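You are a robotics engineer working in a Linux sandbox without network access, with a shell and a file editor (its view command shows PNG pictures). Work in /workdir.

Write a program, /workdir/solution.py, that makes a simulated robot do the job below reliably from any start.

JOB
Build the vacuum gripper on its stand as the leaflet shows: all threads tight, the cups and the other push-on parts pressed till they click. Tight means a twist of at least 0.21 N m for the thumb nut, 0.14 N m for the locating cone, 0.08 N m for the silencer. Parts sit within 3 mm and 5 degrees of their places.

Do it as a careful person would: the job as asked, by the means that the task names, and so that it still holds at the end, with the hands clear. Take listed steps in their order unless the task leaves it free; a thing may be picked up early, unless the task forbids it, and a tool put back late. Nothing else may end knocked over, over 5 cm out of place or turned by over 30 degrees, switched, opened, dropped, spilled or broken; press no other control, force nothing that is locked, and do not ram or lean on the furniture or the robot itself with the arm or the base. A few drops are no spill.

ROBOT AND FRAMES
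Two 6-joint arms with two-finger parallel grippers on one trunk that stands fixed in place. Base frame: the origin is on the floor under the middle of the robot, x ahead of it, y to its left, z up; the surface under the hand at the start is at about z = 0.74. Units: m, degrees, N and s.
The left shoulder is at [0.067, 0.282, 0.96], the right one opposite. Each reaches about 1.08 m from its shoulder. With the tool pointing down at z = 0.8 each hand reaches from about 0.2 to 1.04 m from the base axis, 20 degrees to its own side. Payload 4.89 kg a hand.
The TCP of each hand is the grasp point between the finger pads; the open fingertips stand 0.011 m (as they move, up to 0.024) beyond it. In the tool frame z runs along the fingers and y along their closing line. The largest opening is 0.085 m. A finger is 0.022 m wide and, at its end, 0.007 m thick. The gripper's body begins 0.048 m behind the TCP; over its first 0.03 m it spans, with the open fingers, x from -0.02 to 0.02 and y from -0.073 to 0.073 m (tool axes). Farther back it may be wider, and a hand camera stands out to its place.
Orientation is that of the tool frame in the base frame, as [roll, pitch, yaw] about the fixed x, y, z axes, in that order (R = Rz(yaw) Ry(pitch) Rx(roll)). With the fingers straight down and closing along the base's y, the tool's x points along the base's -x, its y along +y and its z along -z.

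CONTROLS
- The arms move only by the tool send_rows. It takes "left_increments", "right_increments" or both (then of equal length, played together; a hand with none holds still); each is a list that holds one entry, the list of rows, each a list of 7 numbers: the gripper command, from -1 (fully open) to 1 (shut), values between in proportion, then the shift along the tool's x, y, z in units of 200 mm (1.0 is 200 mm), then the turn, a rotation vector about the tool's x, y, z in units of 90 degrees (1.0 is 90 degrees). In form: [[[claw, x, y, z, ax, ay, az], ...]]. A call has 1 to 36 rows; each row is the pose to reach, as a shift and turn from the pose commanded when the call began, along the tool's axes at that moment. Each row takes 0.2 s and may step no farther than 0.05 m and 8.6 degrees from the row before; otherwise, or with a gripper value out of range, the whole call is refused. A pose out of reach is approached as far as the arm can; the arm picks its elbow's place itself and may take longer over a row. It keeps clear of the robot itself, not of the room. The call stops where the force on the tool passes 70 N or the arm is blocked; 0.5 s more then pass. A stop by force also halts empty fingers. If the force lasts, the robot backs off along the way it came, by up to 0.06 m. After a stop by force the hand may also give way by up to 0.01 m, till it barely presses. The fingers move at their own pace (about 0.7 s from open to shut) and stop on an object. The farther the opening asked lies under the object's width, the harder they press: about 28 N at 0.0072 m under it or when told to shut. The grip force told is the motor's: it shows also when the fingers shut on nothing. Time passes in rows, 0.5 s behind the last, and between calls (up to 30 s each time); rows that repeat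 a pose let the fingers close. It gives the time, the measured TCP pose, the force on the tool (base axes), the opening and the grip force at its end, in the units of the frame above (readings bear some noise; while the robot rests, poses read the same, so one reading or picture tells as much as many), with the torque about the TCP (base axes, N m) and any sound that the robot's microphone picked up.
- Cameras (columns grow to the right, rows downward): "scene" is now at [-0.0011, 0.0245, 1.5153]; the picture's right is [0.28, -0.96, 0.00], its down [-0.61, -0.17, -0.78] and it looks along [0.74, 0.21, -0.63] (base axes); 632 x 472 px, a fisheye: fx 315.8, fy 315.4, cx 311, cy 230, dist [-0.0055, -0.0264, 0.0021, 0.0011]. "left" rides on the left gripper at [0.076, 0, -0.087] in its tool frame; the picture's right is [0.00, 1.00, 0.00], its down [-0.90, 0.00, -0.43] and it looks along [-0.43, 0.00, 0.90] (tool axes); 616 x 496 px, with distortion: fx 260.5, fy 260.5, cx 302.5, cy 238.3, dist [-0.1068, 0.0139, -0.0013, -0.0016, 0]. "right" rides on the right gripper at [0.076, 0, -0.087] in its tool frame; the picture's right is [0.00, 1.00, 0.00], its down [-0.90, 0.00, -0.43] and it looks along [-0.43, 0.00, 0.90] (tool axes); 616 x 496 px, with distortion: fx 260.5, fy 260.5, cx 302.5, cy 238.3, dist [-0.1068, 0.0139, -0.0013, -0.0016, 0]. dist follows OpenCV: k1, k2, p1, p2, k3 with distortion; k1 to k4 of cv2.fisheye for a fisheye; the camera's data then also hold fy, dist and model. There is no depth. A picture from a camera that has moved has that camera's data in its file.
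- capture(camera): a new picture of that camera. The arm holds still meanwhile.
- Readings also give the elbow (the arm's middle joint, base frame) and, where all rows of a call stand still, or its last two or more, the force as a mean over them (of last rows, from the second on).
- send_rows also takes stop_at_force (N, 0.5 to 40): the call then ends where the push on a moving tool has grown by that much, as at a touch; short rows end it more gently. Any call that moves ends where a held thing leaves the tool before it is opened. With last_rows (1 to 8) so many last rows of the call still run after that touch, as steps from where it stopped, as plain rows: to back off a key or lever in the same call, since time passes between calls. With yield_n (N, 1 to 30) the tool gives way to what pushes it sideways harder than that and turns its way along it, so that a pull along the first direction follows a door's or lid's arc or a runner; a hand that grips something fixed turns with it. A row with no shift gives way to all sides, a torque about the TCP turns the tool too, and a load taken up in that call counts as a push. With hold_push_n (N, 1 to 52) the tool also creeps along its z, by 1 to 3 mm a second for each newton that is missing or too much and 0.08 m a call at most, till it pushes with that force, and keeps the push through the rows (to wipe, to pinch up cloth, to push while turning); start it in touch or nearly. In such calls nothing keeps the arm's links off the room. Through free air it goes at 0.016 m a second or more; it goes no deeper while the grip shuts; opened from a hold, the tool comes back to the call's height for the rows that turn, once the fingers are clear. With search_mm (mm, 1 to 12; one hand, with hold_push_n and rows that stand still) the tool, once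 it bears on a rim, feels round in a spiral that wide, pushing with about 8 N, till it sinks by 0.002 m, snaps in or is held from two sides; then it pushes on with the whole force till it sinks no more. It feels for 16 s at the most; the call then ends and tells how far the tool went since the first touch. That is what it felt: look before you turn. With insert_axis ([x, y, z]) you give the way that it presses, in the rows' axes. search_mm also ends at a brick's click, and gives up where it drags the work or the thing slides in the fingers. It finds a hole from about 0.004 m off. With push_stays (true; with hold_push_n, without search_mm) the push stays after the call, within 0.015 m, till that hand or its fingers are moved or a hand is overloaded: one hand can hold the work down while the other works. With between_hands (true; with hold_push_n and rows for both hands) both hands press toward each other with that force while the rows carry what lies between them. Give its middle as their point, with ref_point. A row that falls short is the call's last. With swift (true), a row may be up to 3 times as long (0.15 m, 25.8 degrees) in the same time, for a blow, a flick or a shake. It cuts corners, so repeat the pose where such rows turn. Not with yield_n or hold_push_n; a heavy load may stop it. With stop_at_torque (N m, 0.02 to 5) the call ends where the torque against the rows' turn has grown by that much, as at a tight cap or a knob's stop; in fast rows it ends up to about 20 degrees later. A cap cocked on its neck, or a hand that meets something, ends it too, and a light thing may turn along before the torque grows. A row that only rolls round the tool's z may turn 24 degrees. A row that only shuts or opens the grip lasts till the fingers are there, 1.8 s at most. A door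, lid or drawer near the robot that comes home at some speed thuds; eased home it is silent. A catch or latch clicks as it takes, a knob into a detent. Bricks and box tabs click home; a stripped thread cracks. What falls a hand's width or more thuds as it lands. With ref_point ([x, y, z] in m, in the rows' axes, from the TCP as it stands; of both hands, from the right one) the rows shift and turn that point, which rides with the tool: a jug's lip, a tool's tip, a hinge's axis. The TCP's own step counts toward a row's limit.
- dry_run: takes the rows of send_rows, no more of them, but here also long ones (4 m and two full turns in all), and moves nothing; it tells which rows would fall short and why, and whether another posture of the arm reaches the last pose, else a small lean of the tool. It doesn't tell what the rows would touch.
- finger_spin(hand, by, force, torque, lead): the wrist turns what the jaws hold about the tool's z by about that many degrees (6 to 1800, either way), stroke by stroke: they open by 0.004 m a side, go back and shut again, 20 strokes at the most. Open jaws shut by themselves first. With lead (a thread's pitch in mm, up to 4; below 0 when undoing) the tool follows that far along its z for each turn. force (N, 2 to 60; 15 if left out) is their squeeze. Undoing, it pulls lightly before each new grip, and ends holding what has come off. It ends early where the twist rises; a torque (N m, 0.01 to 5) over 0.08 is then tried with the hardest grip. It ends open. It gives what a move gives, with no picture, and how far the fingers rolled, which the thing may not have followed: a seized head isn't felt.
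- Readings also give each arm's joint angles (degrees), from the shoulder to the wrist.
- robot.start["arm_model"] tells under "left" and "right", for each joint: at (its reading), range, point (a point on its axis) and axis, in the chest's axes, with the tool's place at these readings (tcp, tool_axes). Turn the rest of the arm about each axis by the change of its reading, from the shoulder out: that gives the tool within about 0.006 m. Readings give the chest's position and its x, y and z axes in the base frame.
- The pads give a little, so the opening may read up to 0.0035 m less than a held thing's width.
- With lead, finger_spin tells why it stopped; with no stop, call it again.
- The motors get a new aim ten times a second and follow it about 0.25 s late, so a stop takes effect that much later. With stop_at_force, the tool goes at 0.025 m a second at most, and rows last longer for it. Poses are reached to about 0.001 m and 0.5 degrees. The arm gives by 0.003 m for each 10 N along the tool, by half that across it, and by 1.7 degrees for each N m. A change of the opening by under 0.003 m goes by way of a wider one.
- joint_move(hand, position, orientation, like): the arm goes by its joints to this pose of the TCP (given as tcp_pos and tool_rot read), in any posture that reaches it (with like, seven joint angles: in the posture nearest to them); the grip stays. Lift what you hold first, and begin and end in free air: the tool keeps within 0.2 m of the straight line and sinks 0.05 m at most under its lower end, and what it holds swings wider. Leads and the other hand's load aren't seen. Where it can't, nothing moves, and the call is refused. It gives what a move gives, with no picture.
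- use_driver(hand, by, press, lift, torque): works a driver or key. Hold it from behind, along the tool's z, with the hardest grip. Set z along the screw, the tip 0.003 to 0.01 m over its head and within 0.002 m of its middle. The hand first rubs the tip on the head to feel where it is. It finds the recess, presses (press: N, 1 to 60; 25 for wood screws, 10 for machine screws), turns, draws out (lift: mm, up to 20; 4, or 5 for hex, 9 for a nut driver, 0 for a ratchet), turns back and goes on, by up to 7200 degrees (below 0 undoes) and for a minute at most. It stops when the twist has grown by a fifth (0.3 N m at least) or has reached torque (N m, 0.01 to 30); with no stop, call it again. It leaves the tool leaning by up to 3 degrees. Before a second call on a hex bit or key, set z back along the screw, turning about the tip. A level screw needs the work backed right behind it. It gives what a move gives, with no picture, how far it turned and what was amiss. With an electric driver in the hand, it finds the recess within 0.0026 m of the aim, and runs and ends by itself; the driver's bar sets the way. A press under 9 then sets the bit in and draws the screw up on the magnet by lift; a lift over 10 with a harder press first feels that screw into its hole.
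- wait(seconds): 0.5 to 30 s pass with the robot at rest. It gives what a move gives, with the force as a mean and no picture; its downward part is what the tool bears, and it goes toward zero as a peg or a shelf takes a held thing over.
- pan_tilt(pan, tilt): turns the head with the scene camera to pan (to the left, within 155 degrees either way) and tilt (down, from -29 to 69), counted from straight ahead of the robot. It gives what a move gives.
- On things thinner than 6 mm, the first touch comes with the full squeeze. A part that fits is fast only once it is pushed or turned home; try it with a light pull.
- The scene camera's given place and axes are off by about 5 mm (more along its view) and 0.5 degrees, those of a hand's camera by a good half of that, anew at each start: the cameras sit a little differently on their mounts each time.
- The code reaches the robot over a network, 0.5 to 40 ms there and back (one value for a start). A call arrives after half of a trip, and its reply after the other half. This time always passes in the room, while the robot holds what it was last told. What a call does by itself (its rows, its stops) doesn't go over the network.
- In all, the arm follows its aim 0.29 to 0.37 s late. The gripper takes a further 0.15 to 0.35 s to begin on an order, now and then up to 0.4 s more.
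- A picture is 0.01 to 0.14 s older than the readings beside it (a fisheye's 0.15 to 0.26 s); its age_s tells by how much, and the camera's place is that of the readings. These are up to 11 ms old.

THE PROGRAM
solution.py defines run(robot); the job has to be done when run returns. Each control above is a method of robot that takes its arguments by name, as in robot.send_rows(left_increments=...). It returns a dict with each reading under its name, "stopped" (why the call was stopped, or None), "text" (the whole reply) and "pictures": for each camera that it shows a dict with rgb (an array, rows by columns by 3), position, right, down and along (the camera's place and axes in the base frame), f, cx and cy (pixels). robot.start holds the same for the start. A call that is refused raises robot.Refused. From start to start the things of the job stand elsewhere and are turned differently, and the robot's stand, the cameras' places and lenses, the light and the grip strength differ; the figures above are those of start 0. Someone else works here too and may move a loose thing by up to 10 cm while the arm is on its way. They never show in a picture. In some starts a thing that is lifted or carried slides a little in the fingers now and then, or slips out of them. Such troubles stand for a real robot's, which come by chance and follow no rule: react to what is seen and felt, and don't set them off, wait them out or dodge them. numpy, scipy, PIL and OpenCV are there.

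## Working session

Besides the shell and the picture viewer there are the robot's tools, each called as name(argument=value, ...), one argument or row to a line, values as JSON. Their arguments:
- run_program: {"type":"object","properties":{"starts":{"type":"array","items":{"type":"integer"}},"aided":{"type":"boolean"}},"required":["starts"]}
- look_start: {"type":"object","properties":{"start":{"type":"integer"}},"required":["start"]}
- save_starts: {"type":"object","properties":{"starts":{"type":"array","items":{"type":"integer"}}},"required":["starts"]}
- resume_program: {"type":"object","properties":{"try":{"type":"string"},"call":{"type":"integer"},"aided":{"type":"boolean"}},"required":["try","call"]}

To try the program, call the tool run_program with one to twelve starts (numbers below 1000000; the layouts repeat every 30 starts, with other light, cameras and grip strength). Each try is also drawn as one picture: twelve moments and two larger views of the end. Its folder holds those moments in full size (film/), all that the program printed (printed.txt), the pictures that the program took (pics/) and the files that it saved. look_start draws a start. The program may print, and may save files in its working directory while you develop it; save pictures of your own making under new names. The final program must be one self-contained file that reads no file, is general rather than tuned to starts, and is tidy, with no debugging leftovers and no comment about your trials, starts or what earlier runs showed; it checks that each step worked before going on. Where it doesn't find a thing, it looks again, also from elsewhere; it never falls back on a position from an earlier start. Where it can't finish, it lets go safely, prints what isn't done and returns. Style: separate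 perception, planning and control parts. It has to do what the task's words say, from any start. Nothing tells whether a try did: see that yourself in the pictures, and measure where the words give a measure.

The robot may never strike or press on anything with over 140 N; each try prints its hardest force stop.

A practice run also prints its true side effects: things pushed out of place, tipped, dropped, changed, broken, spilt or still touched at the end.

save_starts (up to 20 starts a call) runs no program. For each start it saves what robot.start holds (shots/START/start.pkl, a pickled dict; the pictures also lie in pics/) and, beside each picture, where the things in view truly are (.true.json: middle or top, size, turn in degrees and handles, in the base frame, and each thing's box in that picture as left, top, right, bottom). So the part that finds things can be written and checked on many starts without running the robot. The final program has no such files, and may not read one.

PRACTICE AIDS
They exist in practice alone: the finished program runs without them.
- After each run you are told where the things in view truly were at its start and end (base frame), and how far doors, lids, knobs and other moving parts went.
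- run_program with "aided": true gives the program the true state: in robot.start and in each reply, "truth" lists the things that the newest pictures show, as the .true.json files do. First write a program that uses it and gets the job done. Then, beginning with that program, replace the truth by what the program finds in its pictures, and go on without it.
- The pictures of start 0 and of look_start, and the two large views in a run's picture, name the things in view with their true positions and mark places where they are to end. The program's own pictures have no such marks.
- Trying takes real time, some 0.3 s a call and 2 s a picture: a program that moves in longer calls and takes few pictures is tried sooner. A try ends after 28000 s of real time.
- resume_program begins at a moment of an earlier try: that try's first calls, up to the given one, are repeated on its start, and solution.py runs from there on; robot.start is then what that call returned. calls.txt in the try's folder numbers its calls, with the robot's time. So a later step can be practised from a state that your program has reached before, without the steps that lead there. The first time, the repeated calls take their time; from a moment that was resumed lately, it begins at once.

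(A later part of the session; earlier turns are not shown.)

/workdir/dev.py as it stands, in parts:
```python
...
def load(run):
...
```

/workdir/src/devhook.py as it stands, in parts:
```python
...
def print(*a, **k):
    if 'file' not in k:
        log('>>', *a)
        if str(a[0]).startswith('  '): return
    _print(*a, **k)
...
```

run_program(
  starts=[136,137,138,139,140,141,142,143,144,145,146,147],
)

```text
start 136: the program ran to its end; ended at 1858 s after 1060 calls; force stops 0; side effects: none; picture: runs/034_start136/film.png
truly, at the start (base frame, m): gripper beam middle [0.816, 0.298, 0.766], turned 4.0 degrees; cross arm middle [0.825, 0.407, 0.766], turned -90.0 degrees; coil spring middle [0.846, 0.162, 0.752], turned 23.0 degrees; coil spring middle [0.678, -0.069, 0.752], turned 143.0 degrees; cross arm middle [0.757, 0.52, 0.766], turned -51.0 degrees; coil spring middle [0.79, -0.115, 0.752], turned -39.0 degrees; coil spring middle [0.807, 0.191, 0.752], turned -98.0 degrees; thumb nut middle [1.002, 0.086, 0.75], turned 61.0 degrees; locating cone middle [0.866, -0.109, 0.775], turned -152.0 degrees; bellows cup middle [0.764, -0.173, 0.755], turned -5.0 degrees; bellows cup middle [0.695, 0.14, 0.755], turned 80.0 degrees; thumb nut middle [0.886, -0.332, 0.75], turned 61.0 degrees; locating cone middle [0.716, -0.384, 0.775], turned -123.0 degrees; bellows cup middle [0.889, -0.172, 0.755], turned -147.0 degrees; bellows cup middle [0.7, -0.446, 0.755], turned 33.0 degrees; vacuum ejector middle [0.818, -0.328, 0.759], turned -86.0 degrees
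truly, at the end (base frame, m): gripper beam middle [0.855, 0.05, 0.811], turned -90.0 degrees; cross arm middle [0.856, -0.037, 0.837], turned -90.0 degrees; coil spring middle [0.762, 0.138, 0.843], turned 69.0 degrees; coil spring middle [0.946, 0.139, 0.843], turned 160.0 degrees; cross arm middle [0.855, 0.139, 0.837], turned -90.0 degrees; coil spring middle [0.763, -0.037, 0.843], turned -60.0 degrees; coil spring middle [0.947, -0.037, 0.843], turned -69.0 degrees; thumb nut middle [0.855, -0.038, 0.835], turned -172.0 degrees; locating cone middle [0.855, -0.094, 0.846], turned -27.0 degrees; bellows cup middle [0.764, -0.037, 0.87], turned 10.0 degrees; bellows cup middle [0.947, 0.14, 0.87], turned 74.0 degrees; thumb nut middle [0.855, 0.138, 0.835], turned -124.0 degrees; locating cone middle [0.855, 0.194, 0.846], turned 50.0 degrees; bellows cup middle [0.948, -0.038, 0.87], turned -175.0 degrees; bellows cup middle [0.763, 0.138, 0.87], turned 78.0 degrees; vacuum ejector middle [0.855, 0.05, 0.83], turned -90.0 degrees
The gripper is built.

start 137: the program ran to its end; ended at 1806 s after 955 calls; force stops 0; side effects: none; picture: runs/034_start137/film.png
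truly, at the start (base frame, m): gripper beam middle [0.962, 0.237, 0.766], turned 95.0 degrees; cross arm middle [0.714, 0.187, 0.766], turned 160.0 degrees; coil spring middle [0.848, -0.147, 0.752], turned 52.0 degrees; coil spring middle [0.648, 0.037, 0.752], turned 66.0 degrees; cross arm middle [0.869, 0.491, 0.766], turned 59.0 degrees; coil spring middle [0.76, -0.086, 0.752], turned 8.0 degrees; coil spring middle [0.703, 0.051, 0.752], turned -112.0 degrees; thumb nut middle [0.874, -0.067, 0.75], turned 155.0 degrees; locating cone middle [0.728, -0.453, 0.775], turned 14.0 degrees; bellows cup middle [0.701, -0.2, 0.755], turned -18.0 degrees; bellows cup middle [0.949, -0.157, 0.755], turned -13.0 degrees; thumb nut middle [0.891, -0.501, 0.75], turned -152.0 degrees; locating cone middle [0.908, -0.272, 0.775], turned 24.0 degrees; bellows cup middle [0.671, -0.3, 0.755], turned -85.0 degrees; bellows cup middle [1.013, -0.101, 0.755], turned 87.0 degrees; vacuum ejector middle [0.829, -0.358, 0.759], turned 68.0 degrees
truly, at the end (base frame, m): gripper beam middle [0.855, 0.05, 0.811], turned -90.0 degrees; cross arm middle [0.855, -0.037, 0.837], turned 90.0 degrees; coil spring middle [0.946, -0.037, 0.843], turned 9.0 degrees; coil spring middle [0.948, 0.139, 0.843], turned 77.0 degrees; cross arm middle [0.855, 0.139, 0.837], turned 90.0 degrees; coil spring middle [0.763, -0.036, 0.843], turned -48.0 degrees; coil spring middle [0.763, 0.139, 0.843], turned 179.0 degrees; thumb nut middle [0.854, -0.038, 0.835], turned -109.0 degrees; locating cone middle [0.855, 0.194, 0.846], turned -168.0 degrees; bellows cup middle [0.763, -0.037, 0.87], turned -9.0 degrees; bellows cup middle [0.763, 0.139, 0.87], turned -1.0 degrees; thumb nut middle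 [0.855, 0.138, 0.835], turned 20.0 degrees; locating cone middle [0.854, -0.094, 0.846], turned 161.0 degrees; bellows cup middle [0.947, 0.139, 0.87], turned -58.0 degrees; bellows cup middle [0.947, -0.038, 0.87], turned 52.0 degrees; vacuum ejector middle [0.855, 0.05, 0.83], turned -90.0 degrees
The gripper is built.

start 138: the program ran to its end; ended at 1886 s after 1057 calls; force stops 0; side effects: none; picture: runs/034_start138/film.png
truly, at the start (base frame, m): gripper beam middle [0.848, 0.124, 0.766], turned -4.0 degrees; cross arm middle [0.884, 0.294, 0.766], turned -109.0 degrees; coil spring middle [0.659, 0.334, 0.752], turned -123.0 degrees; coil spring middle [0.717, -0.023, 0.752], turned -49.0 degrees; cross arm middle [0.853, 0.391, 0.766], turned 97.0 degrees; coil spring middle [0.709, -0.115, 0.752], turned -86.0 degrees; coil spring middle [0.754, -0.103, 0.752], turned 8.0 degrees; thumb nut middle [0.932, -0.32, 0.75], turned 64.0 degrees; locating cone middle [0.926, -0.384, 0.775], turned 122.0 degrees; bellows cup middle [0.814, -0.651, 0.755], turned 25.0 degrees; bellows cup middle [0.953, -0.006, 0.755], turned -159.0 degrees; thumb nut middle [0.699, -0.234, 0.75], turned -66.0 degrees; locating cone middle [0.777, -0.32, 0.775], turned -36.0 degrees; bellows cup middle [0.696, -0.329, 0.755], turned 82.0 degrees; bellows cup middle [1.076, -0.475, 0.755], turned -154.0 degrees; vacuum ejector middle [0.845, -0.207, 0.759], turned -5.0 degrees
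truly, at the end (base frame, m): gripper beam middle [0.855, -0.05, 0.811], turned -90.0 degrees; cross arm middle [0.855, -0.138, 0.837], turned -90.0 degrees; coil spring middle [0.763, 0.038, 0.843], turned -65.0 degrees; coil spring middle [0.947, 0.038, 0.843], turned -48.0 degrees; cross arm middle [0.855, 0.038, 0.837], turned 90.0 degrees; coil spring middle [0.763, -0.138, 0.843], turned -90.0 degrees; coil spring middle [0.946, -0.138, 0.843], turned 18.0 degrees; thumb nut middle [0.855, 0.038, 0.835], turned -155.0 degrees; locating cone middle [0.855, 0.094, 0.846], turned -25.0 degrees; bellows cup middle [0.763, 0.038, 0.87], turned 81.0 degrees; bellows cup middle [0.947, 0.038, 0.87], turned -137.0 degrees; thumb nut middle [0.855, -0.138, 0.835], turned 80.0 degrees; locating cone middle [0.854, -0.194, 0.846], turned 116.0 degrees; bellows cup middle [0.763, -0.137, 0.87], turned 103.0 degrees; bellows cup middle [0.947, -0.138, 0.87], turned -137.0 degrees; vacuum ejector middle [0.855, -0.05, 0.83], turned -90.0 degrees
The gripper is built.

start 139: the program ran to its end; ended at 1822 s after 1049 calls; force stops 0; side effects: none; picture: runs/034_start139/film.png
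truly, at the start (base frame, m): gripper beam middle [0.873, 0.297, 0.766], turned -19.0 degrees; cross arm middle [0.945, 0.561, 0.766], turned -86.0 degrees; coil spring middle [0.695, -0.022, 0.752], turned 99.0 degrees; coil spring middle [0.871, 0.131, 0.752], turned 136.0 degrees; cross arm middle [0.727, 0.445, 0.766], turned -87.0 degrees; coil spring middle [0.674, 0.144, 0.752], turned 75.0 degrees; coil spring middle [0.673, 0.031, 0.752], turned 12.0 degrees; thumb nut middle [0.935, -0.499, 0.75], turned -143.0 degrees; locating cone middle [0.687, -0.221, 0.775], turned -89.0 degrees; bellows cup middle [0.879, -0.203, 0.755], turned 1.0 degrees; bellows cup middle [0.695, 0.096, 0.755], turned 3.0 degrees; locating cone middle [0.779, -0.38, 0.775], turned 172.0 degrees; bellows cup middle [0.678, -0.295, 0.755], turned -1.0 degrees; bellows cup middle [0.95, -0.161, 0.755], turned 133.0 degrees; vacuum ejector middle [0.894, -0.378, 0.759], turned -48.0 degrees; silencer middle [1.08, -0.147, 0.76], turned 53.0 degrees
truly, at the end (base frame, m): gripper beam middle [0.855, 0.051, 0.811], turned -90.0 degrees; cross arm middle [0.855, 0.138, 0.837], turned -90.0 degrees; coil spring middle [0.763, -0.037, 0.843], turned 78.0 degrees; coil spring middle [0.763, 0.138, 0.843], turned -161.0 degrees; cross arm middle [0.854, -0.038, 0.837], turned -90.0 degrees; coil spring middle [0.947, 0.138, 0.843], turned 105.0 degrees; coil spring middle [0.946, -0.038, 0.843], turned 2.0 degrees; thumb nut middle [0.854, 0.139, 0.835], turned -30.0 degrees; locating cone middle [0.855, -0.093, 0.846], turned 46.0 degrees; bellows cup middle [0.763, 0.138, 0.87], turned 25.0 degrees; bellows cup middle [0.762, -0.037, 0.87], turned -5.0 degrees; thumb nut middle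 [0.855, -0.037, 0.835], turned -102.0 degrees; locating cone middle [0.854, 0.195, 0.846], turned -5.0 degrees; bellows cup middle [0.947, 0.138, 0.87], turned 24.0 degrees; bellows cup middle [0.946, -0.038, 0.87], turned 138.0 degrees; vacuum ejector middle [0.855, 0.051, 0.83], turned -90.0 degrees
The gripper is built.

start 140: the program ran to its end; ended at 3151 s after 1855 calls; force stops 0; side effects: none; picture: runs/034_start140/film.png
truly, at the start (base frame, m): gripper beam middle [0.879, 0.119, 0.766], turned 178.0 degrees; cross arm middle [0.808, 0.263, 0.766], turned 97.0 degrees; coil spring middle [0.866, -0.227, 0.752], turned 70.0 degrees; coil spring middle [0.68, 0.062, 0.752], turned 65.0 degrees; cross arm middle [0.935, 0.434, 0.766], turned 89.0 degrees; coil spring middle [0.74, -0.066, 0.752], turned -9.0 degrees; coil spring middle [0.698, -0.077, 0.752], turned 79.0 degrees; thumb nut middle [0.739, -0.379, 0.75], turned -85.0 degrees; locating cone middle [0.734, -0.46, 0.775], turned -74.0 degrees; bellows cup middle [0.835, -0.539, 0.755], turned 127.0 degrees; bellows cup middle [0.985, -0.432, 0.755], turned -119.0 degrees; thumb nut middle [0.675, -0.245, 0.75], turned 100.0 degrees; locating cone middle [1.031, -0.323, 0.775], turned 51.0 degrees; bellows cup middle [0.742, -0.598, 0.755], turned 102.0 degrees; bellows cup middle [0.835, -0.401, 0.755], turned 86.0 degrees; vacuum ejector middle [0.882, -0.287, 0.759], turned 20.0 degrees
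truly, at the end (base frame, m): gripper beam middle [0.855, -0.05, 0.811], turned -90.0 degrees; cross arm middle [0.854, -0.138, 0.837], turned 90.0 degrees; coil spring middle [0.763, 0.038, 0.843], turned 135.0 degrees; coil spring middle [0.947, 0.038, 0.843], turned 68.0 degrees; cross arm middle [0.855, 0.038, 0.837], turned 90.0 degrees; coil spring middle [0.761, -0.138, 0.843], turned -16.0 degrees; coil spring middle [0.945, -0.138, 0.843], turned 66.0 degrees; thumb nut middle [0.855, 0.038, 0.835], turned -171.0 degrees; locating cone middle [0.855, 0.094, 0.846], turned 120.0 degrees; bellows cup middle [0.947, 0.038, 0.87], turned 171.0 degrees; bellows cup middle [0.946, -0.138, 0.87], turned -88.0 degrees; thumb nut middle [0.854, -0.138, 0.835], turned -146.0 degrees; locating cone middle [0.854, -0.194, 0.846], turned -166.0 degrees; bellows cup middle [0.763, 0.038, 0.87], turned 152.0 degrees; bellows cup middle [0.762, -0.138, 0.87], turned 107.0 degrees; vacuum ejector middle [0.855, -0.05, 0.83], turned -90.0 degrees
Taking stock again, because the cross arm has left the fingers.
Taking stock again, because the thumb nut has left the fingers.
Taking stock again, because the fingers did not close on the part as they should.
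Taking stock again, because the fingers did not close on the part as they should.
Taking stock again, because the fingers did not close on the part as they should.
Taking stock again, because the fingers did not close on the part as they should.
Taking stock again, because the fingers did not close on the part as they should.
Taking stock again, because a part was heard to pop off.
The gripper is built.

start 141: the program ran to its end; ended at 1945 s after 1100 calls; force stops 0; side effects: none; picture: runs/034_start141/film.png
truly, at the start (base frame, m): gripper beam middle [0.839, 0.266, 0.766], turned 107.0 degrees; cross arm middle [0.823, 0.565, 0.766], turned -116.0 degrees; coil spring middle [0.697, -0.058, 0.752], turned -65.0 degrees; coil spring middle [0.828, -0.049, 0.752], turned -174.0 degrees; cross arm middle [0.825, 0.467, 0.766], turned -90.0 degrees; coil spring middle [0.682, -0.148, 0.752], turned 143.0 degrees; coil spring middle [0.718, -0.195, 0.752], turned 142.0 degrees; thumb nut middle [0.969, 0.004, 0.75], turned -164.0 degrees; locating cone middle [0.977, -0.082, 0.775], turned 79.0 degrees; bellows cup middle [0.865, -0.095, 0.755], turned 168.0 degrees; bellows cup middle [0.759, -0.457, 0.755], turned -79.0 degrees; thumb nut middle [0.781, -0.208, 0.75], turned -102.0 degrees; locating cone middle [0.839, -0.306, 0.775], turned -79.0 degrees; bellows cup middle [0.754, -0.265, 0.755], turned 49.0 degrees; bellows cup middle [0.872, -0.495, 0.755], turned 118.0 degrees; vacuum ejector middle [0.866, -0.181, 0.759], turned 47.0 degrees
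truly, at the end (base frame, m): gripper beam middle [0.855, 0.05, 0.811], turned -90.0 degrees; cross arm middle [0.854, 0.139, 0.837], turned -89.0 degrees; coil spring middle [0.763, -0.037, 0.843], turned -135.0 degrees; coil spring middle [0.945, -0.038, 0.843], turned -107.0 degrees; cross arm middle [0.854, -0.037, 0.837], turned -90.0 degrees; coil spring middle [0.946, 0.14, 0.843], turned 170.0 degrees; coil spring middle [0.762, 0.137, 0.843], turned 95.0 degrees; thumb nut middle [0.855, -0.038, 0.835], turned -19.0 degrees; locating cone middle [0.855, -0.094, 0.846], turned 158.0 degrees; bellows cup middle [0.946, -0.038, 0.87], turned 164.0 degrees; bellows cup middle [0.946, 0.14, 0.87], turned -29.0 degrees; thumb nut middle [0.854, 0.138, 0.835], turned 96.0 degrees; locating cone middle [0.854, 0.194, 0.846], turned 122.0 degrees; bellows cup middle [0.762, -0.037, 0.87], turned 68.0 degrees; bellows cup middle [0.762, 0.137, 0.87], turned 164.0 degrees; vacuum ejector middle [0.855, 0.05, 0.83], turned -90.0 degrees
The gripper is built.

start 142: the program ran to its end; ended at 3660 s after 2120 calls; force stops 0; side effects: none; picture: runs/034_start142/film.png
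truly, at the start (base frame, m): gripper beam middle [0.829, 0.156, 0.766], turned 10.0 degrees; cross arm middle [0.833, 0.329, 0.766], turned -82.0 degrees; coil spring middle [0.695, -0.054, 0.752], turned 111.0 degrees; coil spring middle [0.958, 0.01, 0.752], turned -161.0 degrees; cross arm middle [0.963, 0.453, 0.766], turned -72.0 degrees; coil spring middle [0.877, -0.276, 0.752], turned -177.0 degrees; coil spring middle [0.726, -0.098, 0.752], turned 110.0 degrees; thumb nut middle [0.809, -0.188, 0.75], turned 54.0 degrees; locating cone middle [1.025, -0.381, 0.775], turned 108.0 degrees; bellows cup middle [0.749, -0.26, 0.755], turned 166.0 degrees; bellows cup middle [0.738, -0.498, 0.755], turned 50.0 degrees; thumb nut middle [0.975, -0.438, 0.75], turned 169.0 degrees; locating cone middle [0.755, -0.334, 0.775], turned 171.0 degrees; bellows cup middle [0.95, -0.294, 0.755], turned -136.0 degrees; bellows cup middle [0.813, -0.542, 0.755], turned 172.0 degrees; vacuum ejector middle [0.658, -0.241, 0.759], turned 89.0 degrees
truly, at the end (base frame, m): gripper beam middle [0.855, -0.05, 0.811], turned -90.0 degrees; cross arm middle [0.854, -0.137, 0.837], turned -90.0 degrees; coil spring middle [0.763, 0.039, 0.843], turned 115.0 degrees; coil spring middle [0.946, 0.038, 0.843], turned -43.0 degrees; cross arm middle [0.855, 0.038, 0.837], turned -90.0 degrees; coil spring middle [0.947, -0.138, 0.843], turned 153.0 degrees; coil spring middle [0.762, -0.137, 0.843], turned 123.0 degrees; thumb nut middle [0.854, -0.138, 0.835], turned 174.0 degrees; locating cone middle [0.855, 0.094, 0.846], turned -69.0 degrees; bellows cup middle [0.762, -0.137, 0.87], turned -179.0 degrees; bellows cup middle [0.763, 0.038, 0.87], turned 96.0 degrees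; thumb nut middle [0.855, 0.038, 0.835], turned -1.0 degrees; locating cone middle [0.854, -0.194, 0.846], turned -114.0 degrees; bellows cup middle [0.946, -0.138, 0.87], turned -119.0 degrees; bellows cup middle [0.947, 0.037, 0.87], turned -141.0 degrees; vacuum ejector middle [0.855, -0.05, 0.83], turned -90.0 degrees
Taking stock again, because the filter has left the fingers.
Taking stock again, because the spring has left the fingers.
Taking stock again, because the thumb nut has left the fingers.
Taking stock again, because the sensor has left the fingers.
Taking stock again, because the spring has left the fingers.
The gripper is built.

start 143: the program ran to its end; ended at 2180 s after 1239 calls; force stops 0; side effects: none; picture: runs/034_start143/film.png
truly, at the start (base frame, m): gripper beam middle [0.818, 0.185, 0.766], turned -175.0 degrees; cross arm middle [0.809, 0.313, 0.766], turned -98.0 degrees; coil spring middle [0.897, 0.079, 0.752], turned -44.0 degrees; coil spring middle [0.696, 0.077, 0.752], turned -151.0 degrees; cross arm middle [0.745, 0.436, 0.766], turned 64.0 degrees; coil spring middle [0.985, 0.005, 0.752], turned -13.0 degrees; thumb nut middle [0.766, -0.527, 0.75], turned 168.0 degrees; locating cone middle [0.731, -0.02, 0.775], turned -157.0 degrees; bellows cup middle [0.678, -0.101, 0.755], turned -29.0 degrees; bellows cup middle [0.8, -0.631, 0.755], turned 42.0 degrees; thumb nut middle [0.659, -0.322, 0.75], turned -170.0 degrees; locating cone middle [0.913, -0.439, 0.775], turned -95.0 degrees; bellows cup middle [0.627, -0.221, 0.755], turned 109.0 degrees; bellows cup middle [0.812, -0.303, 0.755], turned -127.0 degrees; vacuum ejector middle [0.717, -0.237, 0.759], turned -9.0 degrees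; silencer middle [1.062, -0.486, 0.76], turned 59.0 degrees
truly, at the end (base frame, m): gripper beam middle [0.855, -0.05, 0.811], turned -90.0 degrees; cross arm middle [0.856, -0.138, 0.837], turned -90.0 degrees; coil spring middle [0.763, 0.038, 0.843], turned -50.0 degrees; coil spring middle [0.764, -0.138, 0.843], turned -109.0 degrees; cross arm middle [0.855, 0.038, 0.837], turned 90.0 degrees; coil spring middle [0.947, -0.138, 0.843], turned -14.0 degrees; coil spring middle [0.947, 0.039, 0.843], turned -134.0 degrees; thumb nut middle [0.855, 0.038, 0.835], turned -33.0 degrees; locating cone middle [0.856, -0.194, 0.846], turned -34.0 degrees; bellows cup middle [0.764, -0.137, 0.87], turned -30.0 degrees; bellows cup middle [0.947, 0.039, 0.87], turned 93.0 degrees; thumb nut middle [0.855, -0.138, 0.835], turned -41.0 degrees; locating cone middle [0.855, 0.094, 0.846], turned 103.0 degrees; bellows cup middle [0.763, 0.038, 0.87], turned 123.0 degrees; bellows cup middle [0.948, -0.138, 0.87], turned -108.0 degrees; vacuum ejector middle [0.855, -0.05, 0.83], turned -90.0 degrees
Taking stock again, because the right cross arm is not seen on its seat.
The gripper is built.

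start 144: the program ran to its end; ended at 1958 s after 1073 calls; force stops 0; side effects: none; picture: runs/034_start144/film.png
truly, at the start (base frame, m): gripper beam middle [0.802, 0.325, 0.766], turned 177.0 degrees; cross arm middle [0.84, 0.581, 0.766], turned 83.0 degrees; coil spring middle [0.997, 0.178, 0.752], turned 49.0 degrees; coil spring middle [0.779, -0.112, 0.752], turned 35.0 degrees; cross arm middle [0.856, 0.48, 0.766], turned 105.0 degrees; coil spring middle [0.824, -0.135, 0.752], turned 50.0 degrees; coil spring middle [0.769, 0.082, 0.752], turned -147.0 degrees; thumb nut middle [0.736, -0.366, 0.75], turned 30.0 degrees; locating cone middle [0.814, -0.062, 0.775], turned -156.0 degrees; bellows cup middle [0.673, -0.157, 0.755], turned -74.0 degrees; bellows cup middle [0.724, 0.143, 0.755], turned 1.0 degrees; thumb nut middle [0.66, -0.503, 0.75], turned 167.0 degrees; locating cone middle [0.848, -0.483, 0.775], turned 169.0 degrees; bellows cup middle [1.035, -0.113, 0.755], turned 72.0 degrees; bellows cup middle [0.743, -0.234, 0.755], turned 9.0 degrees; vacuum ejector middle [0.916, -0.398, 0.759], turned -47.0 degrees
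truly, at the end (base frame, m): gripper beam middle [0.855, 0.05, 0.811], turned -90.0 degrees; cross arm middle [0.855, 0.139, 0.837], turned 90.0 degrees; coil spring middle [0.762, 0.139, 0.843], turned 106.0 degrees; coil spring middle [0.763, -0.038, 0.843], turned -3.0 degrees; cross arm middle [0.854, -0.038, 0.837], turned 90.0 degrees; coil spring middle [0.947, -0.037, 0.843], turned 14.0 degrees; coil spring middle [0.947, 0.139, 0.843], turned 141.0 degrees; thumb nut middle [0.855, -0.038, 0.835], turned -180.0 degrees; locating cone middle [0.855, -0.094, 0.846], turned -25.0 degrees; bellows cup middle [0.762, -0.038, 0.87], turned -65.0 degrees; bellows cup middle [0.763, 0.139, 0.87], turned 2.0 degrees; thumb nut middle [0.854, 0.138, 0.835], turned -57.0 degrees; locating cone middle [0.854, 0.194, 0.846], turned -20.0 degrees; bellows cup middle [0.946, -0.037, 0.87], turned 65.0 degrees; bellows cup middle [0.947, 0.138, 0.87], turned 38.0 degrees; vacuum ejector middle [0.855, 0.05, 0.83], turned -90.0 degrees
The gripper is built.

start 145: the program ran to its end; ended at 1970 s after 1113 calls; force stops 0; side effects: none; picture: runs/034_start145/film.png
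truly, at the start (base frame, m): gripper beam middle [0.922, 0.205, 0.767], turned 100.0 degrees; cross arm middle [0.842, 0.422, 0.766], turned -89.0 degrees; coil spring middle [0.75, -0.069, 0.752], turned -121.0 degrees; coil spring middle [0.759, 0.144, 0.752], turned 107.0 degrees; cross arm middle [0.773, 0.529, 0.766], turned -80.0 degrees; coil spring middle [0.738, 0.277, 0.752], turned -90.0 degrees; coil spring middle [0.661, 0.192, 0.752], turned 13.0 degrees; thumb nut middle [0.738, -0.506, 0.75], turned 78.0 degrees; locating cone middle [0.805, -0.309, 0.775], turned 17.0 degrees; bellows cup middle [0.952, -0.396, 0.755], turned -115.0 degrees; bellows cup middle [0.854, -0.185, 0.755], turned -179.0 degrees; thumb nut middle [0.763, -0.165, 0.75], turned -33.0 degrees; locating cone middle [0.702, -0.395, 0.775], turned -19.0 degrees; bellows cup middle [0.694, 0.025, 0.755], turned -8.0 degrees; bellows cup middle [0.694, -0.177, 0.755], turned 127.0 degrees; vacuum ejector middle [0.963, -0.105, 0.759], turned -91.0 degrees
truly, at the end (base frame, m): gripper beam middle [0.855, 0.05, 0.811], turned -90.0 degrees; cross arm middle [0.855, -0.037, 0.837], turned -90.0 degrees; coil spring middle [0.762, -0.038, 0.843], turned -165.0 degrees; coil spring middle [0.946, -0.037, 0.843], turned 94.0 degrees; cross arm middle [0.855, 0.138, 0.837], turned -90.0 degrees; coil spring middle [0.946, 0.138, 0.843], turned -96.0 degrees; coil spring middle [0.763, 0.139, 0.843], turned -9.0 degrees; thumb nut middle [0.855, 0.138, 0.835], turned -92.0 degrees; locating cone middle [0.855, -0.094, 0.846], turned 157.0 degrees; bellows cup middle [0.763, 0.139, 0.87], turned -74.0 degrees; bellows cup middle [0.947, -0.037, 0.87], turned -173.0 degrees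; thumb nut middle [0.855, -0.038, 0.835], turned 104.0 degrees; locating cone middle [0.855, 0.194, 0.846], turned 166.0 degrees; bellows cup middle [0.763, -0.037, 0.87], turned -10.0 degrees; bellows cup middle [0.947, 0.138, 0.87], turned 147.0 degrees; vacuum ejector middle [0.855, 0.05, 0.83], turned -90.0 degrees
Taking stock again, because the beam has left the fingers.
The gripper is built.

start 146: the program ran to its end; ended at 2800 s after 1539 calls; force stops 0; side effects: none; picture: runs/034_start146/film.png
truly, at the start (base frame, m): gripper beam middle [0.794, 0.255, 0.766], turned 71.0 degrees; cross arm middle [0.851, 0.471, 0.766], turned -90.0 degrees; coil spring middle [0.959, 0.115, 0.752], turned 27.0 degrees; coil spring middle [0.662, 0.306, 0.752], turned -75.0 degrees; cross arm middle [0.776, 0.58, 0.766], turned 56.0 degrees; coil spring middle [0.742, 0.019, 0.752], turned -175.0 degrees; thumb nut middle [0.709, -0.279, 0.75], turned 28.0 degrees; locating cone middle [0.973, -0.423, 0.775], turned 93.0 degrees; bellows cup middle [0.937, -0.031, 0.755], turned -171.0 degrees; bellows cup middle [0.841, -0.157, 0.755], turned -144.0 degrees; thumb nut middle [0.658, -0.033, 0.75], turned 93.0 degrees; locating cone middle [0.769, -0.354, 0.775], turned 9.0 degrees; bellows cup middle [0.782, -0.296, 0.755], turned 123.0 degrees; bellows cup middle [0.637, -0.131, 0.755], turned -158.0 degrees; vacuum ejector middle [0.929, -0.18, 0.759], turned -111.0 degrees; silencer middle [0.932, -0.348, 0.76], turned 159.0 degrees
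truly, at the end (base frame, m): gripper beam middle [0.854, 0.1, 0.811], turned -90.0 degrees; cross arm middle [0.855, 0.012, 0.837], turned -90.0 degrees; coil spring middle [0.947, 0.188, 0.843], turned 31.0 degrees; coil spring middle [0.763, 0.188, 0.843], turned -88.0 degrees; cross arm middle [0.855, 0.188, 0.837], turned 90.0 degrees; coil spring middle [0.764, 0.013, 0.843], turned 9.0 degrees; coil spring middle [0.946, 0.012, 0.843], turned -169.0 degrees; thumb nut middle [0.854, 0.188, 0.835], turned -138.0 degrees; locating cone middle [0.854, 0.244, 0.846], turned -77.0 degrees; bellows cup middle [0.947, 0.188, 0.87], turned 92.0 degrees; bellows cup middle [0.763, 0.013, 0.87], turned -128.0 degrees; thumb nut middle [0.855, 0.012, 0.835], turned -123.0 degrees; locating cone middle [0.855, -0.044, 0.846], turned -178.0 degrees; bellows cup middle [0.763, 0.188, 0.87], turned 163.0 degrees; bellows cup middle [0.947, 0.012, 0.87], turned -151.0 degrees; vacuum ejector middle [0.854, 0.1, 0.83], turned -90.0 degrees
Taking stock again, because the silencer has left the fingers.
Taking stock again, because the silencer has left the fingers.
Taking stock again, because the spring has left the fingers.
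The gripper is built.

start 147: the program ran to its end; ended at 2403 s after 1358 calls; force stops 0; side effects: none; picture: runs/034_start147/film.png
truly, at the start (base frame, m): gripper beam middle [0.794, 0.382, 0.766], turned -1.0 degrees; cross arm middle [0.746, 0.524, 0.766], turned -98.0 degrees; coil spring middle [0.712, 0.144, 0.752], turned 130.0 degrees; coil spring middle [0.938, 0.288, 0.752], turned -105.0 degrees; cross arm middle [0.778, 0.646, 0.766], turned 66.0 degrees; coil spring middle [0.982, 0.005, 0.752], turned 36.0 degrees; coil spring middle [0.872, 0.009, 0.752], turned 92.0 degrees; thumb nut middle [0.872, -0.312, 0.75], turned -57.0 degrees; locating cone middle [0.804, -0.237, 0.775], turned -134.0 degrees; bellows cup middle [0.788, -0.341, 0.755], turned 113.0 degrees; bellows cup middle [1.027, -0.069, 0.755], turned -29.0 degrees; thumb nut middle [1.049, -0.265, 0.75], turned -173.0 degrees; locating cone middle [0.664, -0.33, 0.775], turned 58.0 degrees; bellows cup middle [0.919, -0.115, 0.755], turned -90.0 degrees; bellows cup middle [0.698, -0.046, 0.755], turned -173.0 degrees; vacuum ejector middle [0.923, -0.416, 0.759], turned -156.0 degrees
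truly, at the end (base frame, m): gripper beam middle [0.854, 0.15, 0.811], turned -90.0 degrees; cross arm middle [0.854, 0.062, 0.837], turned -90.0 degrees; coil spring middle [0.762, 0.062, 0.843], turned 155.0 degrees; coil spring middle [0.946, 0.238, 0.843], turned 13.0 degrees; cross arm middle [0.854, 0.238, 0.837], turned 90.0 degrees; coil spring middle [0.947, 0.062, 0.843], turned 8.0 degrees; coil spring middle [0.762, 0.239, 0.843], turned 111.0 degrees; thumb nut middle [0.854, 0.062, 0.835], turned 86.0 degrees; locating cone middle [0.854, 0.006, 0.846], turned 33.0 degrees; bellows cup middle [0.762, 0.238, 0.87], turned 154.0 degrees; bellows cup middle [0.946, 0.062, 0.87], turned -30.0 degrees; thumb nut middle [0.855, 0.238, 0.835], turned -8.0 degrees; locating cone middle [0.855, 0.294, 0.846], turned -114.0 degrees; bellows cup middle [0.946, 0.238, 0.87], turned -64.0 degrees; bellows cup middle [0.762, 0.062, 0.87], turned -163.0 degrees; vacuum ejector middle [0.854, 0.15, 0.83], turned -90.0 degrees
Taking stock again, because the fingers did not close on the part as they should.
Taking stock again, because a part was heard to pop off.
Taking stock again, because the robot refused: row 1 steps farther than a row can; nothing moved.
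The gripper is built.
```

```bash
cd /workdir && md5sum solution.py runs/034_start147/solution.py && python - <<'E'
import glob,json,numpy as np,cv2
ims=[]
for d in sorted(glob.glob('runs/034_start1*')):
    F=sorted(glob.glob(d+'/pics/*.png'),key=lambda f:int(f.split('/')[-1].split('_')[0]))
    F=[f for f in F[-14:] if abs(json.load(open(f[:-3]+'json'))['position'][0]-.755)<.015 and json.load(open(f[:-3]+'json'))['position'][2]>.985]
    im=cv2.imread(F[-1])[20:370,70:550].copy(); cv2.putText(im,d[-3:]+' '+F[-1].split('/')[-1],(5,20),0,.6,(0,255,255),2); ims.append(im)
cv2.imwrite('v/a.png',np.vstack([np.hstack(ims[k:k+4]) for k in range(0,12,4)]))
E
```

```text
531a30f729be6f00481c6ff9ef417aaa  solution.py
531a30f729be6f00481c6ff9ef417aaa  runs/034_start147/solution.py
```

View /workdir/v/a.png

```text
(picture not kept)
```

```bash
cd /workdir && grep -n -i -B3 -A3 "refus" runs/034_start147/calls.txt | head -20; awk '{print $4}' runs/034_start147/calls.txt | sort | uniq -c; sed -n '/^def line/,/^def /p;/^def turn_of/,/^def /p;/^def frame/,/^def /p' p/a_geometry.py; sed -n '/def drawn_in/,/def /p;/def coordinates/,/def /p' p/a_geometry.py
```

```text
    196 capture
    965 send_rows
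    196 wait
def frame(place=(0, 0, 0), turn=(0, 0, 0)):
    """A 4 x 4 pose from a place and a rotation vector."""
    pose = np.eye(4)
    pose[:3, :3] = cv2.Rodrigues(np.radians(np.array(turn, float)))[0]
    pose[:3, 3] = place
    return pose


def inverse(pose):
def turn_of(pose):
    """The rotation vector of a pose."""
    return Rotation.from_matrix(pose[:3, :3]).as_rotvec(degrees=True)


def wrap(angle):
def line(start, goal, step, turn=8.0):
    """Poses from start to goal, no farther apart than the step and the turn."""
    change = inverse(start) @ goal
    shift, rotation = change[:3, 3], turn_of(change)
    count = max(1, math.ceil(np.linalg.norm(shift) / step), math.ceil(np.linalg.norm(rotation) / turn))
    return [start @ frame(shift * share, rotation * share) for share in np.arange(1, count + 1) / count]


def fingertip(gap):
    def coordinates(self, tool):
        """The row for tool_poses, with the yaw counted the way that the last joint allows."""
        yaw, lean, turn = Rotation.from_matrix(tool[:3, :3]).as_euler("ZXY", degrees=True)
        near = self.azimuth(tool) + self.roll(tool)
        return np.array([*tool[:3, 3], near + wrap(yaw - near), lean, wrap(180 - turn)])

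    def drawn_in(self, tool, slack=0.003):
    def drawn_in(self, tool, slack=0.003):
        """The pose, moved toward the arm's base as far as needed to reach it."""
        tool = np.array(tool)
        for _ in range(6):
            inward = (self.base - tool[..., :3, 3]) * (1, 1, 0)
            tool[..., :3, 3] += inward * (np.maximum(slack - self.slack(tool), 0) / np.linalg.norm(inward, axis=-1))[..., None]
        return tool

    def underside(self, tool):
```

```bash
cd /workdir && python - <<'E'
import glob,json,numpy as np,cv2
def pics(d):
    F=sorted(glob.glob(d+'/pics/*.png'),key=lambda f:int(f.split('/')[-1].split('_')[0]))
    return [(f,np.array(json.load(open(f[:-3]+'json'))['position'])) for f in F if 'scene' not in f]
for s in (140,143,147):
    P=pics(f'runs/034_start{s}')
    starts=[k for k,(f,p) in enumerate(P) if 'left' in f and np.linalg.norm(p-(.685,.55,1.057))<.012]
    print(s,[(P[k-1][0].split('/')[-1],np.round(P[k-1][1]*1000).astype(int).tolist()) for k in starts[1:]])
    if s==140: sel=[P[k-1][0] for k in starts[1:]]
    else: sel+=[P[k-1][0] for k in (starts[1:2] if s==143 else starts[-1:])]
ims=[]
for f in sel[:12]:
    im=cv2.imread(f)[40:400,70:550].copy(); cv2.putText(im,f.split('/')[1][-3:]+' '+f.split('/')[-1],(5,20),0,.6,(0,255,255),2); ims.append(im)
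while len(ims)%4: ims.append(ims[0]*0)
cv2.imwrite('v/a.png',np.vstack([np.hstack(ims[k:k+4]) for k in range(0,len(ims),4)]))
E
```

```text
140 [('171_left.png', [857, 437, 933]), ('454_left.png', [683, 158, 929]), ('547_left.png', [862, 166, 874]), ('638_left.png', [661, 231, 932]), ('727_left.png', [748, 215, 961]), ('817_left.png', [618, 274, 852]), ('915_left.png', [610, 232, 797]), ('1002_left.png', [662, 230, 931]), ('1288_right.png', [930, -42, 996])]
143 [('228_right.png', [895, -238, 956])]
147 [('384_left.png', [638, -176, 932]), ('654_left.png', [914, 130, 1001]), ('1136_right.png', [830, 30, 926])]
```

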